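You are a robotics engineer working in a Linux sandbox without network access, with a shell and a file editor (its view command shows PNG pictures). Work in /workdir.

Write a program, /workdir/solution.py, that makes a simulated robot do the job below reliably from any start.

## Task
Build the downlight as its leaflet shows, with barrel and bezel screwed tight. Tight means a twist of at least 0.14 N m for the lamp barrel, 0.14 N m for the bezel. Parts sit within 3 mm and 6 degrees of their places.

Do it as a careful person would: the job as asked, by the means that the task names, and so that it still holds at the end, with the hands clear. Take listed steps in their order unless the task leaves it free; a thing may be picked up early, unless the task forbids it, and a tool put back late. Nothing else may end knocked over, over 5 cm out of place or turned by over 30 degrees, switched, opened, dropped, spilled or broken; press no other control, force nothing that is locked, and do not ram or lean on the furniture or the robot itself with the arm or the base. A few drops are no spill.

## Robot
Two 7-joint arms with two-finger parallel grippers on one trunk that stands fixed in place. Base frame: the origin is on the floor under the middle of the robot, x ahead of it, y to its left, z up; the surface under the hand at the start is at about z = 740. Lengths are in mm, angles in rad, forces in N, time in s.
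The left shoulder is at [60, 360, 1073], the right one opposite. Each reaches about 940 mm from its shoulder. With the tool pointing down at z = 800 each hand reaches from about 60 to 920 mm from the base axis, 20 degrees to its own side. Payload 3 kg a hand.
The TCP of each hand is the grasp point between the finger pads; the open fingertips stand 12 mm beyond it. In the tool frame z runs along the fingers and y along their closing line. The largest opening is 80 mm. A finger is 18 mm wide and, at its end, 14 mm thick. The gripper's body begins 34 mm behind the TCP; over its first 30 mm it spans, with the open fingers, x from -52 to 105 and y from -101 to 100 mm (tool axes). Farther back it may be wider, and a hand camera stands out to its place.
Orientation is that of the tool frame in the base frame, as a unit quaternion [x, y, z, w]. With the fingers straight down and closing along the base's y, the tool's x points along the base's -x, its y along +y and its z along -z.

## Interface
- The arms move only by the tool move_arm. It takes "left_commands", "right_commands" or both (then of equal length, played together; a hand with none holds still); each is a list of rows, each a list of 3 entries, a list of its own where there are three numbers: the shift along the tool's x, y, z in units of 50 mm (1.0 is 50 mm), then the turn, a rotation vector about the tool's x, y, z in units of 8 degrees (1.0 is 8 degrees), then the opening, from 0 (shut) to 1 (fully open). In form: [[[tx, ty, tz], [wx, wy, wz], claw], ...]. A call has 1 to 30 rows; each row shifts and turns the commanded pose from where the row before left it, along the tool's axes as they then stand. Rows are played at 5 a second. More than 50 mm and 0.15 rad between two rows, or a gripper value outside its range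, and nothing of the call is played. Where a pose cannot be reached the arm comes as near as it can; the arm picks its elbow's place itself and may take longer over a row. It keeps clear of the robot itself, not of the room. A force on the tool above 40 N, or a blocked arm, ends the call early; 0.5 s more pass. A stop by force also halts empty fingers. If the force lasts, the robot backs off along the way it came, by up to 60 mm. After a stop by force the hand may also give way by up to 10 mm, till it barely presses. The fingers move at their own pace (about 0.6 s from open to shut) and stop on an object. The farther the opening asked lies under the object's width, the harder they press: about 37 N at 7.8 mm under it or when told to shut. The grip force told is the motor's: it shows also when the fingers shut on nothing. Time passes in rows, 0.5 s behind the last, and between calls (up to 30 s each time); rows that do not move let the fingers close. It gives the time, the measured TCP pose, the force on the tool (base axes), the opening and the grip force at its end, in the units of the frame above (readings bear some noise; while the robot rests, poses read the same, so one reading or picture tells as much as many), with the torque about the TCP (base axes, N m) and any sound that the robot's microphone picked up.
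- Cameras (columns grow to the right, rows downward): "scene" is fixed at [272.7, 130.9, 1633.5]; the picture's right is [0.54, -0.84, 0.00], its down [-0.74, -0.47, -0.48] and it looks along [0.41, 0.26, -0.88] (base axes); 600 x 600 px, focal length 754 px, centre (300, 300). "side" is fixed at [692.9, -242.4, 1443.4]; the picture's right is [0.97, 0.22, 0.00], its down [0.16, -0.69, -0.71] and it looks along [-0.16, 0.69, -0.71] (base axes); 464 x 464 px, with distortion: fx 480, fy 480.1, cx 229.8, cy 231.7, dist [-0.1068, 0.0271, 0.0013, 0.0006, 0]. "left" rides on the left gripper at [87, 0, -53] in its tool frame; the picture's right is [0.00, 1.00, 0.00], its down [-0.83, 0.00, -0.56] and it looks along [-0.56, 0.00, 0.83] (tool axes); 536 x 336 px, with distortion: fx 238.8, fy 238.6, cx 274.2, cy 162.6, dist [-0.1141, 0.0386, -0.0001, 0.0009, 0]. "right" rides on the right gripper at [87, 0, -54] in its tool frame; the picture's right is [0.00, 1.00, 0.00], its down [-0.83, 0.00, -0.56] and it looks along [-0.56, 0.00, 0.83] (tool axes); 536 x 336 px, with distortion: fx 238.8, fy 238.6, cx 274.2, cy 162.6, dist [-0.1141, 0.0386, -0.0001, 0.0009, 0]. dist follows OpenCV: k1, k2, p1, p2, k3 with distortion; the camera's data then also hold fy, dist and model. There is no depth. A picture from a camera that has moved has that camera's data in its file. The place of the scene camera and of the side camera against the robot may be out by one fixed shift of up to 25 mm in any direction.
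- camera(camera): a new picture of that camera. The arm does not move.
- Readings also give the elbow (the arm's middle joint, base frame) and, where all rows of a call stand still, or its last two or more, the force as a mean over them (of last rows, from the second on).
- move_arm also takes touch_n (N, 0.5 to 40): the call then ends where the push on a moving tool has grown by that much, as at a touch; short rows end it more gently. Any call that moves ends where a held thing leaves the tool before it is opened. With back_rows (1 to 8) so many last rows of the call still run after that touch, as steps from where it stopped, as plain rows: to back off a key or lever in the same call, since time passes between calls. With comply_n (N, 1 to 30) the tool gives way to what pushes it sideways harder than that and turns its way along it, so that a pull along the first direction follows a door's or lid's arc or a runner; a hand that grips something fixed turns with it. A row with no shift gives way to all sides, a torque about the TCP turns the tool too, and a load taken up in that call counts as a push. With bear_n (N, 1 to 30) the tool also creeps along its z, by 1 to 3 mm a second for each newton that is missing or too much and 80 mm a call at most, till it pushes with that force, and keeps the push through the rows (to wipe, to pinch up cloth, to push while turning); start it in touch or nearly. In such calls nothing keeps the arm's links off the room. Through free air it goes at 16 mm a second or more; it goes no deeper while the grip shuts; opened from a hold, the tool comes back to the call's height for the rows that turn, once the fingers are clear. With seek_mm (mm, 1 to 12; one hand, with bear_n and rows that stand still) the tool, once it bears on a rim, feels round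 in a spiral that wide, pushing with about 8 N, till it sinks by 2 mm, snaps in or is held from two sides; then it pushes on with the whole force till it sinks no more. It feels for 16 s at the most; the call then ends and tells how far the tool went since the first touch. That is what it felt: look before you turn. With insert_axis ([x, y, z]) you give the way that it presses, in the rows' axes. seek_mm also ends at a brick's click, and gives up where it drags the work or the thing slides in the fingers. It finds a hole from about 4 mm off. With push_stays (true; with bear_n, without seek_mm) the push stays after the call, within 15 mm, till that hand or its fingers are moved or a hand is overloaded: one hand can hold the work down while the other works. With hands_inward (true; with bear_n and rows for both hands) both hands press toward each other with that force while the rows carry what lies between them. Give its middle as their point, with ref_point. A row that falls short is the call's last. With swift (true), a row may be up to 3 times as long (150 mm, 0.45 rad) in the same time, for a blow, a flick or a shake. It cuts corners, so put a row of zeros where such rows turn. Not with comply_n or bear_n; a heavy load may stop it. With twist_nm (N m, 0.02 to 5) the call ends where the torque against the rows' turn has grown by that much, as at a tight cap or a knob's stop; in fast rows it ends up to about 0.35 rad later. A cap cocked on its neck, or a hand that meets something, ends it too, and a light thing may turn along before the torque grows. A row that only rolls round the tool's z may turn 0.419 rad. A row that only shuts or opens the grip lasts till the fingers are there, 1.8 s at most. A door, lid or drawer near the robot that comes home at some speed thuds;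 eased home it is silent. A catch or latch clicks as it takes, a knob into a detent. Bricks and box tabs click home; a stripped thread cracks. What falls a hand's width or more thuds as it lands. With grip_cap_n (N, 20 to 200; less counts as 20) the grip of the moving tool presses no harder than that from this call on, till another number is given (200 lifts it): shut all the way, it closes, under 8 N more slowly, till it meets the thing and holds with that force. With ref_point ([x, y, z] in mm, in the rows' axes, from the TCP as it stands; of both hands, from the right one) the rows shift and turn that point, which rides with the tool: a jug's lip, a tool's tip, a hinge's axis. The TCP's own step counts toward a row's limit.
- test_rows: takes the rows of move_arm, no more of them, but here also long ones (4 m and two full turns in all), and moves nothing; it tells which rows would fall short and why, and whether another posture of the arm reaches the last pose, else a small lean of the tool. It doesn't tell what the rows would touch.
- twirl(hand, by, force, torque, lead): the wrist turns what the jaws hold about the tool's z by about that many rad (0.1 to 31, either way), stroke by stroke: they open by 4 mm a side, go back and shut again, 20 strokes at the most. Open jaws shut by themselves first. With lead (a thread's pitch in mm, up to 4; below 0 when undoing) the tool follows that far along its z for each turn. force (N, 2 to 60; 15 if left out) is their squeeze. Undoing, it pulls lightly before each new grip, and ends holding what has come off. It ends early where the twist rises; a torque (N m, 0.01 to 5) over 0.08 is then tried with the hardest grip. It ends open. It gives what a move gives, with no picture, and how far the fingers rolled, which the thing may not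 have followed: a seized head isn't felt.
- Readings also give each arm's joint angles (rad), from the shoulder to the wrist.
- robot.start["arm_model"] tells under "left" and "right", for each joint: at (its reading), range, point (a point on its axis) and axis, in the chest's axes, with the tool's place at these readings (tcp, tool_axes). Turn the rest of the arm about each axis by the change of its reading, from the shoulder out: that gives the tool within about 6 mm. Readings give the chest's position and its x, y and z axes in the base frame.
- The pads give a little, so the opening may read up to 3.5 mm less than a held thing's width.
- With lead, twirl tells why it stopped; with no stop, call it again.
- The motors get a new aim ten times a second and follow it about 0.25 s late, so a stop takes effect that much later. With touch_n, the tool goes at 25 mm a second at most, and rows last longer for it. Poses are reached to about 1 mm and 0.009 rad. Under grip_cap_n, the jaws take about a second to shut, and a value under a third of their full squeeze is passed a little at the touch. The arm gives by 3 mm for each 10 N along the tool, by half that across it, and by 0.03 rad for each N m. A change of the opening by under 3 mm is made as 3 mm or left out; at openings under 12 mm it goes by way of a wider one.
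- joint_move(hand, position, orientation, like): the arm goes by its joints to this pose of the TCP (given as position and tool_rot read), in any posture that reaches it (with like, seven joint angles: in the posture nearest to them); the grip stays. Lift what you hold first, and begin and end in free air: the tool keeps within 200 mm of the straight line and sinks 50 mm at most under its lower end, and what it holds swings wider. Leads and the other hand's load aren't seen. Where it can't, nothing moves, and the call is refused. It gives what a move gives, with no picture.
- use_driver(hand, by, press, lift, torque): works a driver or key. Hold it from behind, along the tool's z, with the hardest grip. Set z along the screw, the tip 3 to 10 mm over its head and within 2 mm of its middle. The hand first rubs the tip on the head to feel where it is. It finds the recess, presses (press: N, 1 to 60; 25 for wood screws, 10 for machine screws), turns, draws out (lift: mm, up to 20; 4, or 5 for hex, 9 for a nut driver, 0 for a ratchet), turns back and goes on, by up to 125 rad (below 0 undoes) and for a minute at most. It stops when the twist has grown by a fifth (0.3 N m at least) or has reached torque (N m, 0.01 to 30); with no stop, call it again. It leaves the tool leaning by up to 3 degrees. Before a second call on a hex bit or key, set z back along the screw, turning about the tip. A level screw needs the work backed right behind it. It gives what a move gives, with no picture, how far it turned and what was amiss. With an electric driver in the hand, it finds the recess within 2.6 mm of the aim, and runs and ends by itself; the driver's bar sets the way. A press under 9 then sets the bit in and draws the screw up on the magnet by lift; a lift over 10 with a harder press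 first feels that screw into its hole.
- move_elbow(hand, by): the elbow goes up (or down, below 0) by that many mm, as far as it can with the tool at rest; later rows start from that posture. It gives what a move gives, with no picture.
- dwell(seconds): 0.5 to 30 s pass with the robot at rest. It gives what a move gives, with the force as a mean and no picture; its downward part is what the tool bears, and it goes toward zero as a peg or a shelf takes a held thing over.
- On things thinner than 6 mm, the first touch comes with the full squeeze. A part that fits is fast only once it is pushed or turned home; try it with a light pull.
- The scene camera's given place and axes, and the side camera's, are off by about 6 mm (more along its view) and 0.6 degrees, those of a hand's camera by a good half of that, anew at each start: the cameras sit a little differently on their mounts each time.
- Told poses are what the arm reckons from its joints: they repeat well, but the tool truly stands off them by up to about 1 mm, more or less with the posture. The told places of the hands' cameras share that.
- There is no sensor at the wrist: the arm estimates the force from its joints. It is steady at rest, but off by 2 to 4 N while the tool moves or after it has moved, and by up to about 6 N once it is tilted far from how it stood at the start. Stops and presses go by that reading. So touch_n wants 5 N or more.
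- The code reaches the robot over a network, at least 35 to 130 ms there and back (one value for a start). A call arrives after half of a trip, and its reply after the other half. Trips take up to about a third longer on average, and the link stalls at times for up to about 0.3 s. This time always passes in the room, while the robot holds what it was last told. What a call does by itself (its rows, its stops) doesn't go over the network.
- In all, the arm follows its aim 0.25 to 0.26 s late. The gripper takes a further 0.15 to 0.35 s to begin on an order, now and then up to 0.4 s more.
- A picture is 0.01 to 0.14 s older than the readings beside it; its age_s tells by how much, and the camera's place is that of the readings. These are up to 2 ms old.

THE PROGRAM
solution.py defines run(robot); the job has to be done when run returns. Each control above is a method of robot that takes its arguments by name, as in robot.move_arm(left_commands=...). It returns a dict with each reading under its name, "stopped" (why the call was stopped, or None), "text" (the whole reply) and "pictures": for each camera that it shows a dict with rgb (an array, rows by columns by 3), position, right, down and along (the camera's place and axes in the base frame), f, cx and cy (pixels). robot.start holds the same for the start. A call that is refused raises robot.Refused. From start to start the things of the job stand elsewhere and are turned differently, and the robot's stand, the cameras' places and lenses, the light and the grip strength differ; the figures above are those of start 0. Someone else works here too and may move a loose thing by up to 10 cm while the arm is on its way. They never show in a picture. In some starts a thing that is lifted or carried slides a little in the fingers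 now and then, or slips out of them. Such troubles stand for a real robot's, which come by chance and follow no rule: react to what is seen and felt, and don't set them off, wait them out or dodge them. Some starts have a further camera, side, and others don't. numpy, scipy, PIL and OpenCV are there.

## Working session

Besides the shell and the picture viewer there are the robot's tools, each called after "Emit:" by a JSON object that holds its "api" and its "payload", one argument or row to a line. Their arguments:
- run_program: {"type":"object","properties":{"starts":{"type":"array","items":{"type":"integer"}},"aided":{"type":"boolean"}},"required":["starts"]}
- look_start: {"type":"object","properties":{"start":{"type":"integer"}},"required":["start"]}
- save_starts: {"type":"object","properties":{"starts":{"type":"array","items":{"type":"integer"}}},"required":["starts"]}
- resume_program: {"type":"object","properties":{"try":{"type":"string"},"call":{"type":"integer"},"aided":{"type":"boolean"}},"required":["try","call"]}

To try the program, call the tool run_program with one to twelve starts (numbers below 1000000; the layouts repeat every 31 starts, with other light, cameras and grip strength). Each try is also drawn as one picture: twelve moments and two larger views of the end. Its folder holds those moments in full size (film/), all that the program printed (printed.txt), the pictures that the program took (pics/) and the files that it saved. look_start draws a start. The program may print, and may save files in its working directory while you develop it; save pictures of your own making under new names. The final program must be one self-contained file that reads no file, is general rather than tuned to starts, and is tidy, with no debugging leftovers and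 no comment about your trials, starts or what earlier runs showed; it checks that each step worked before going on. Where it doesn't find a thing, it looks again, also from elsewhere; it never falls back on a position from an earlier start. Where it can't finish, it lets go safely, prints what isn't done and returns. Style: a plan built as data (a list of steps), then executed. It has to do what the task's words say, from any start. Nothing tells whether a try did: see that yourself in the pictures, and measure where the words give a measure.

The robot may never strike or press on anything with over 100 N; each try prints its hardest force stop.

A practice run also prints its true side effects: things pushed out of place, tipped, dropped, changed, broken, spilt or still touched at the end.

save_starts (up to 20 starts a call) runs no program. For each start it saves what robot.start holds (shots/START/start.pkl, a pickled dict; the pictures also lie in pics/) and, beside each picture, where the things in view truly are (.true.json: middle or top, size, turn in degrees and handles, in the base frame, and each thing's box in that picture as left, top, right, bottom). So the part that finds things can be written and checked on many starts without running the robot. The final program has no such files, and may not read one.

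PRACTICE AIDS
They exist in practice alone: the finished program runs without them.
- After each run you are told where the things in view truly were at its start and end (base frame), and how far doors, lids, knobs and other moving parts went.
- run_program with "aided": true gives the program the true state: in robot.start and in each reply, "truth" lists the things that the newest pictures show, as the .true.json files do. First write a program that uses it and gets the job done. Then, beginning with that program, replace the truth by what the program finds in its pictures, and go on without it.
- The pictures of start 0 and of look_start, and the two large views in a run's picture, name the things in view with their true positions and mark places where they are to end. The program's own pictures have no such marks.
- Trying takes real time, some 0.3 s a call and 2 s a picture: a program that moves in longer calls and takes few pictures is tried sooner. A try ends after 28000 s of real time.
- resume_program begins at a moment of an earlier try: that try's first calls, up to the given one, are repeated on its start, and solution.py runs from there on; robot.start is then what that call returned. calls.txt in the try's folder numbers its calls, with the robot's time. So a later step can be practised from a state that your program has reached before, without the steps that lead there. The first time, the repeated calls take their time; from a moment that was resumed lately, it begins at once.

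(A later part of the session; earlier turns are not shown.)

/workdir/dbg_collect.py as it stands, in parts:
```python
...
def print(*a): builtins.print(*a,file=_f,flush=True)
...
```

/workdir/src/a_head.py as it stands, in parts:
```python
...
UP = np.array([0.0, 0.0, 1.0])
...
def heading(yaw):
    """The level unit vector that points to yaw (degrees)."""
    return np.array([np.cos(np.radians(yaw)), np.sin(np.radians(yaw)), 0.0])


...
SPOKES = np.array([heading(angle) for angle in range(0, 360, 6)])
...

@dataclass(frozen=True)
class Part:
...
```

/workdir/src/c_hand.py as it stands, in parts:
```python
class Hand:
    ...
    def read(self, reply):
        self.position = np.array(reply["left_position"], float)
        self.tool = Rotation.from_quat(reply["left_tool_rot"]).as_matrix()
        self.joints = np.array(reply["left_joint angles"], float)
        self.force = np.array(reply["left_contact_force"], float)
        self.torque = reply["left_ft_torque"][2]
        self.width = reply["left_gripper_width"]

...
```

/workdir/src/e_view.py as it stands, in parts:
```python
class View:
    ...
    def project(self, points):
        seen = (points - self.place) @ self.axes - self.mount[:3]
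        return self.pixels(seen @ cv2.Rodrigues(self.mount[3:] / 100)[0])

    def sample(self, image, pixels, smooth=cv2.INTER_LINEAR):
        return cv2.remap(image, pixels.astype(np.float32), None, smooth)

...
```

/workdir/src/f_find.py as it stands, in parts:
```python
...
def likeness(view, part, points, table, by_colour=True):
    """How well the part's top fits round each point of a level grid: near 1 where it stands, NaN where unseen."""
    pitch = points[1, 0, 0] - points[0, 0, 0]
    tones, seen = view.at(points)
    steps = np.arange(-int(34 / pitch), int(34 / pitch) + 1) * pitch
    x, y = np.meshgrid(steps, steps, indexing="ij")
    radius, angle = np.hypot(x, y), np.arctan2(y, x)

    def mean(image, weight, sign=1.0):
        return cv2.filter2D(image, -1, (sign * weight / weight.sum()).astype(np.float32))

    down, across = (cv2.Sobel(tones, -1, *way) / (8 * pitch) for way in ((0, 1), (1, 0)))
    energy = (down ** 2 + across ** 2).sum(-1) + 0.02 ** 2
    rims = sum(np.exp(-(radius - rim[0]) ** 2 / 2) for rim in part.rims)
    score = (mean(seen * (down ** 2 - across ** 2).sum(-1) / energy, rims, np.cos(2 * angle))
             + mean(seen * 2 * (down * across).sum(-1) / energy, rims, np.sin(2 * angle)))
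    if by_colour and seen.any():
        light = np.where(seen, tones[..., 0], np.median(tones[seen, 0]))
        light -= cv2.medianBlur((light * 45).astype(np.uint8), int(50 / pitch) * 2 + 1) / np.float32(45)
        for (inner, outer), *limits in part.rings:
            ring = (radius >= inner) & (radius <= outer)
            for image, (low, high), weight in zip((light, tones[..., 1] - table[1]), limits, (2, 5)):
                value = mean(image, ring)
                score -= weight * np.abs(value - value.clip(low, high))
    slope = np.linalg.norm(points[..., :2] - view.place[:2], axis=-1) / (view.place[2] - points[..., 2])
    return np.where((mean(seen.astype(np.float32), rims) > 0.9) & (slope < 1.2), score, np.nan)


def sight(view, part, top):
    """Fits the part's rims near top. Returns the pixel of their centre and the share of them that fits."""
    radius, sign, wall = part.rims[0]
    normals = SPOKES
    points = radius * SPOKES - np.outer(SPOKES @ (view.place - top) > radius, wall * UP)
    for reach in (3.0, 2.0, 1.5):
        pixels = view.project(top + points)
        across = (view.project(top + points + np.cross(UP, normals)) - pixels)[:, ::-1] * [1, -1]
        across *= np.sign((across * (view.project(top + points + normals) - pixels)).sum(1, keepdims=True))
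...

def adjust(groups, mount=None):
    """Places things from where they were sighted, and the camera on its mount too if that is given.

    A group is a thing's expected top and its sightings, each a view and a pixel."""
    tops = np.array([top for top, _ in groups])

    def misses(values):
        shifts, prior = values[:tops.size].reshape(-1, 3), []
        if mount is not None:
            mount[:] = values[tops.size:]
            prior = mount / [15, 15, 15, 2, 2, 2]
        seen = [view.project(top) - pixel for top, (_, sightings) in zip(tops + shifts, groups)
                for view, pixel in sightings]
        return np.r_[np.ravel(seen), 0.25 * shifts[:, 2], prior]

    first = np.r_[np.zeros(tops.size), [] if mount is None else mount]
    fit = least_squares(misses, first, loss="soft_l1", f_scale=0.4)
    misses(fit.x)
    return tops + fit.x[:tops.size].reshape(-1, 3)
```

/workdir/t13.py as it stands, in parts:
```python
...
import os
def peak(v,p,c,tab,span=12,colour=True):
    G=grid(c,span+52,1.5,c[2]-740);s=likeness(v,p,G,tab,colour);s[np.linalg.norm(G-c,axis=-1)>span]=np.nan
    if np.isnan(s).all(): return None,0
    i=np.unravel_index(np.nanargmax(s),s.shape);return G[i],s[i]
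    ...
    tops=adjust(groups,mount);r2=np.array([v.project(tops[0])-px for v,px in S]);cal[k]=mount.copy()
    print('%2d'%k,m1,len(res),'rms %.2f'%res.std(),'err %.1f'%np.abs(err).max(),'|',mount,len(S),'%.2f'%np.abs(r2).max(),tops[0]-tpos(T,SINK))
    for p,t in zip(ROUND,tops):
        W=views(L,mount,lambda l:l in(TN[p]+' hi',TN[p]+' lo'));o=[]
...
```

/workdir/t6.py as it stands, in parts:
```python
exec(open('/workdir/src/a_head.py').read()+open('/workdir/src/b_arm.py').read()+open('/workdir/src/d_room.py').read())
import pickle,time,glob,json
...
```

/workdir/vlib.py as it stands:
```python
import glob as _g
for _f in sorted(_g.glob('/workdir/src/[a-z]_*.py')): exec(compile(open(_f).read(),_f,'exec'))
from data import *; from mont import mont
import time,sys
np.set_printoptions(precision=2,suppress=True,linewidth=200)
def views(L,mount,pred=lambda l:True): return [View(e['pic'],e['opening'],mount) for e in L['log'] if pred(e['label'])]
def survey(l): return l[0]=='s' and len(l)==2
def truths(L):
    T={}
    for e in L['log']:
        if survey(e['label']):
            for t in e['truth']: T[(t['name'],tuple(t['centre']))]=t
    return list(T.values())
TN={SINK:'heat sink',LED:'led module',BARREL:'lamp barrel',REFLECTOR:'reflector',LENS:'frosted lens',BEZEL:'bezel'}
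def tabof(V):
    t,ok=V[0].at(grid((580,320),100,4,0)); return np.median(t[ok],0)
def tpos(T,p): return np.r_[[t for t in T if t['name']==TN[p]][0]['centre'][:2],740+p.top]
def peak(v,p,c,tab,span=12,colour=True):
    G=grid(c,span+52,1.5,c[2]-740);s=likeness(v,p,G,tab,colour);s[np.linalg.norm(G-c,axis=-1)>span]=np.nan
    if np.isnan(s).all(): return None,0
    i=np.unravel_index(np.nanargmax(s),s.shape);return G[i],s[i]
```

View /workdir/pics/a.png

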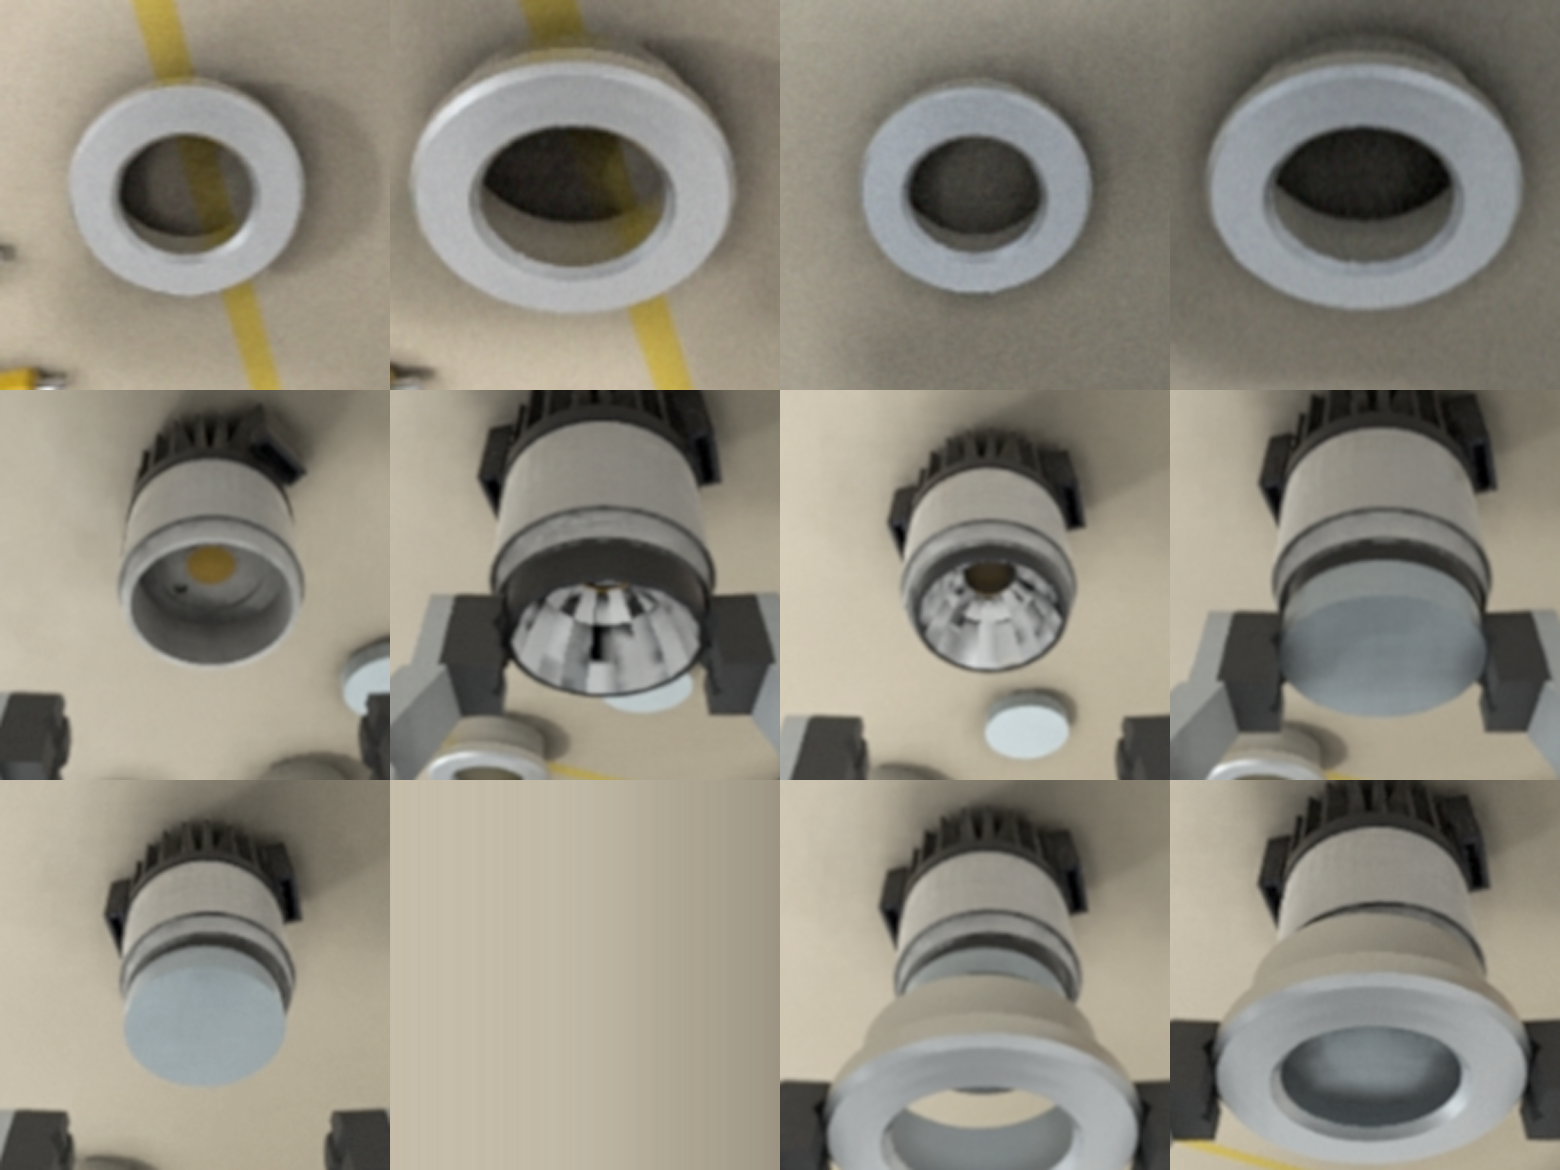

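```bash
cd /workdir; python3 - <<'EOF'
s=open('/workdir/src/f_find.py').read()
a=s.index("def sight(");b=s.index("def adjust(")
s=s[:a]+'''def silhouette(view, corners):
    """Points along the outline of a convex solid, and which way is outward there in the picture."""
    pixels = view.project(corners)
    first = cv2.convexHull(pixels.astype(np.float32), returnPoints=False)[:, 0]
    second = np.roll(first, -1)
    side = pixels[second] - pixels[first]
    length = np.linalg.norm(side, axis=1)
    along = np.arange(0.5, length.sum(), 1.5)
    k = np.searchsorted(length.cumsum(), along)
    back = (length.cumsum()[k] - along) / length[k]
    points = corners[second[k]] + back[:, None] * (corners[first[k]] - corners[second[k]])
    return points, side[k, ::-1] * [1, -1] / length[k, None]


def steepest(view, edge, pixels, outward, reach):
    """Where the picture changes most across an outline, and how much (0 where no edge is seen)."""
    steps = np.arange(-reach - 0.5, reach + 0.6, 0.25)
    line = pixels[:, None] + steps[:, None] * outward[:, None]
    colour = view.sample(view.rgb, line, cv2.INTER_CUBIC)
    if edge.contrast == "orange":
        colour = 100 * np.log(colour.clip(0) + 6)
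    change = 4 * ndimage.gaussian_filter1d(colour, 2, axis=1, order=1)[:, 2:-2]
    rise = change @ CONTRASTS[edge.contrast] if edge.contrast else np.sqrt((change ** 2).mean(-1))
    peak = rise.argmax(1).clip(1, rise.shape[1] - 2)
    before, best, after = (rise[np.arange(len(peak)), peak + k] for k in (-1, 0, 1))
    offset = steps[peak + 2] + (0.125 * (before - after) / np.minimum(before - 2 * best + after, -1e-6)).clip(-1, 1)
    good = (best > 2.5) & (best >= np.maximum(before, after)) & (view.sample(view.clear, line).min(1) > 0.99)
    return pixels + offset[:, None] * outward, best * good


def sight(view, edge, top, yaw=0.0):
    """Fits an outline from this first guess. Returns its top's centre, its yaw and the share of it that fits."""
    for reach in (3.0, 2.0, 1.5):
        points, outward = map(np.concatenate, zip(*(silhouette(view, top + turned(solid, yaw)) for solid in edge.solids)))
        if edge.cover is not None:
            hull = cv2.convexHull(view.project(top + edge.cover).astype(np.float32))
            bare = [cv2.pointPolygonTest(hull, pixel, True) < -1 for pixel in view.project(points).tolist()]
            points, outward = points[bare], outward[bare]
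        if len(points) < 12:
            return top, yaw, 0.0
        found, strength = steepest(view, edge, view.project(points), outward, reach)
        weight = np.sqrt(strength.clip(0, 15) / 15)

        def misses(change):
            moved = view.project(top + np.r_[change[:2], 0] + turned(points - top, change[2]))
            return np.r_[(((moved - found) * outward).sum(1) + change[3]) * weight, change / edge.slack]

        fit = least_squares(misses, np.zeros(4), loss="cauchy", f_scale=0.25)
        top, yaw = top + np.r_[fit.x[:2], 0], yaw + fit.x[2]
    return top, yaw, np.mean((strength > 0) & (np.abs(fit.fun[:-4]) < 0.5))


'''+s[b:]
s=s.replace("rims = sum(np.exp(-(radius - rim[0]) ** 2 / 2) for rim in part.rims)","rims = sum(np.exp(-(radius - rim) ** 2 / 2) for rim in part.rims)")
open('/workdir/src/f_find.py','w').write(s)
s=open('/workdir/src/a_head.py').read()
a=s.index("@dataclass")
s=s[:a]+'''def turned(points, yaw):
    cos, sin, _ = heading(yaw)
    return points @ np.array([[cos, sin, 0], [-sin, cos, 0], [0, 0, 1]])


def drum(radius, *heights):
    return np.concatenate([radius * SPOKES + height * UP for height in heights])


def block(xs, ys, zs):
    return np.array([(x, y, z) for x in xs for y in ys for z in zs], float)


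# ---------------------------------------------------------------- the parts

# How red, green and blue change outward across an edge.
CONTRASTS = {"lighter": (1 / 3, 1 / 3, 1 / 3), "darker": (-1 / 3, -1 / 3, -1 / 3), "orange": (-1, 1, 0)}


@dataclass(frozen=True, eq=False)
class Edge:
    """The outline of convex solids, given from the centre of a part's top."""
    solids: tuple
    contrast: str = ""
    cover: np.ndarray = None      # a solid that hides some of it
    slack: tuple = (9, 9, 9, 4)   # how freely a fit may shift it (mm), turn it (degrees) and widen it (pixels)


@dataclass(frozen=True, eq=False)
class Part:
    """A part as it stands on the table. Heights count from its foot."""
    name: str
    radius: float
    top: float
    edge: Edge
    rims: tuple = ()    # radii of the edges on its top
    rings: tuple = ()   # bands of its top: radii, and the ranges of lightness and of warmth against the table


ANY = (-9, 9)
SINK = Part("heat sink", 33, 40, Edge((drum(20, 0, -7.5),), "darker"), (20,),
            (((0, 16), (0.05, 0.9), (-0.32, -0.08)), ((22, 26), (-9, -0.33), ANY)))
LED = Part("LED module", 17, 7.5, Edge((drum(17, 0),)), (17, 6.5),
           (((0, 4), ANY, (0.25, 9)), ((10, 15), (0, 0.6), (-0.25, 0))))
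BARREL = Part("barrel", 24, 34, Edge((drum(20.2, 0),), "lighter"), (20.5, 22.5),
              (((0, 16), (-9, -0.55), ANY), ((21, 23), (-0.2, 0.3), (-0.2, -0.07)), ((25, 28), (-0.5, 0), (-0.08, 0.3))))
REFLECTOR = Part("reflector", 20, 20, Edge((drum(20, 0, -20),), "lighter"), (20,),
                 (((4, 14), (-0.65, -0.1), (-0.25, 0.3)), ((18, 22), (-0.9, -0.38), ANY)))
LENS = Part("lens", 20, 12, Edge((drum(19.7, 0),)), (20,),
            (((0, 16), (0.05, 0.5), (-0.4, -0.26)), ((22, 26), (-0.35, 0.1), (-0.1, 0.3))))
BEZEL = Part("bezel", 30, 21, Edge((drum(17, -1.7),), "lighter"), (17, 30),
             (((0, 13), (-9, -0.5), ANY), ((20, 27), (0, 0.8), (-0.3, -0.1))))
CLIP = Part("clip", 14, 23, Edge((block((-10.7, 10.7), (-7.5, 7.5), (0, -6.5)),), "orange"))
ROUND = (SINK, LED, BARREL, REFLECTOR, LENS, BEZEL)
POCKETS = Edge(tuple(block((20 * side, 32 * side), (-9, 9), (-16, -40)) for side in (-1, 1)), "lighter",
               np.r_[drum(25, -8, -40), drum(20, 0)], (0.03, 0.03, 30, 1))


'''
open('/workdir/src/a_head.py','w').write(s)
s=open('/workdir/t13.py').read()
a=s.index("def peak");b=s.index("stats=")
s=s[:a]+'''def sg(v,p,g):
    t,_,sh=sight(v,p.edge,g); return v.project(t),sh
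'''+s[b:].replace("sight(","sg(")
s=s.replace("    print('%2d'%k,m1","    if 0: print('%2d'%k,m1")
s=s.replace("    for p,t in zip(ROUND,tops):","""    ty=[t for t in T if t['name']=='heat sink'][0]['yaw'];o=[]
    for v,px in S:
        c=adjust([(tops[0],[(v,px)])])[0]
        _,y,sh=sight(v,POCKETS,c,ty+3);o+=[y-ty,sh]
    print(k,'yaw',np.array(o[::2]),np.array(o[1::2]))
    for p,t in zip(ROUND,tops):""")
open('/workdir/t13.py','w').write(s)
EOF
python3 t13.py
```

```text
0 yaw [0.16 0.2  0.66] [0.87 0.89 0.82]
1 yaw [-0.01 -0.14  1.71  0.63] [0.56 0.66 0.79 0.78]
2 yaw [ 0.66  0.26 -0.82 -0.15] [0.8  0.88 0.72 0.55]
3 yaw [1.2  1.34 0.6  0.68] [0.62 0.85 0.71 0.81]
4 yaw [0.05 0.03 0.7  0.87] [0.76 0.66 0.84 0.8 ]
5 yaw [ 0.43  0.46 -0.43  1.02] [0.88 0.87 0.73 0.83]
6 yaw [-0.5  -0.63 -1.13  0.68] [0.78 0.8  0.87 0.77]
7 yaw [-0.37 -0.27  1.3   0.79] [0.81 0.89 0.8  0.77]
8 yaw [-0.05 -0.16 -0.74  0.76] [0.38 0.78 0.71 0.82]
9 yaw [-0.26 -0.13  0.57  0.34] [0.81 0.88 0.86 0.45]
10 yaw [ 0.99  0.6  -0.72  0.99] [0.71 0.9  0.89 0.76]
11 yaw [ 0.33 -0.19  0.15  0.73] [0.6  0.77 0.68 0.7 ]
12 yaw [ 0.05  0.01  0.59 -0.52] [0.8  0.58 0.76 0.77]
13 yaw [0.5  0.01 1.42 0.33] [0.7  0.68 0.75 0.76]
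14 yaw [ 0.31  0.38 -0.32  0.03] [0.82 0.85 0.9  0.76]
15 yaw [-0.6  -0.51  0.16 -0.92] [0.81 0.88 0.6  0.81]
heat sink 16 min [ 0.87  0.89 -0.9  -0.17  0.71  0.66 -1.03 -0.11] 
   mean [ 0.91  0.98 -0.4   0.01  0.75  0.91 -0.46  0.05] sd [0.02 0.03 0.34 0.12 0.03 0.07 0.52 0.08] hi-lo [ 0.06 -0.05] [0.23 0.17]
LED module 15 min [ 0.89  0.97 -0.73 -1.14  0.89  0.95 -0.86 -1.19] 
   mean [0.92 0.99 0.18 0.02 0.92 0.98 0.43 0.05] sd [0.01 0.01 0.47 0.43 0.02 0.01 0.6  0.46] hi-lo [-0.25 -0.03] [0.32 0.3 ]
barrel 14 min [ 0.73  1.   -1.02 -0.54  0.67  0.99 -0.62 -0.31] 
   mean [0.82 1.   0.02 0.18 0.81 1.   0.11 0.16] sd [0.03 0.   0.47 0.29 0.05 0.   0.38 0.26] hi-lo [-0.1   0.02] [0.41 0.26]
reflector 16 min [ 0.52  0.83 -0.5  -0.76  0.56  0.77 -0.66 -0.96] 
   mean [ 0.78  0.87 -0.02  0.03  0.75  0.86  0.06  0.02] sd [0.08 0.02 0.28 0.31 0.06 0.04 0.36 0.4 ] hi-lo [-0.08  0.01] [0.26 0.19]
lens 16 min [ 0.91  0.9  -1.85 -1.17  0.88  0.94 -1.12 -1.23] 
   mean [ 0.93  0.96 -0.44  0.13  0.92  0.97 -0.59  0.1 ] sd [0.01 0.03 0.56 0.56 0.02 0.02 0.43 0.57] hi-lo [0.15 0.03] [0.41 0.16]
bezel 15 min [ 0.89  0.78 -1.04 -0.5   0.87  0.85 -1.4  -0.68] 
   mean [ 0.92  0.9  -0.46  0.21  0.91  0.92 -0.25  0.18] sd [0.01 0.06 0.46 0.41 0.02 0.05 0.49 0.47] hi-lo [-0.21  0.03] [0.31 0.22]
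```

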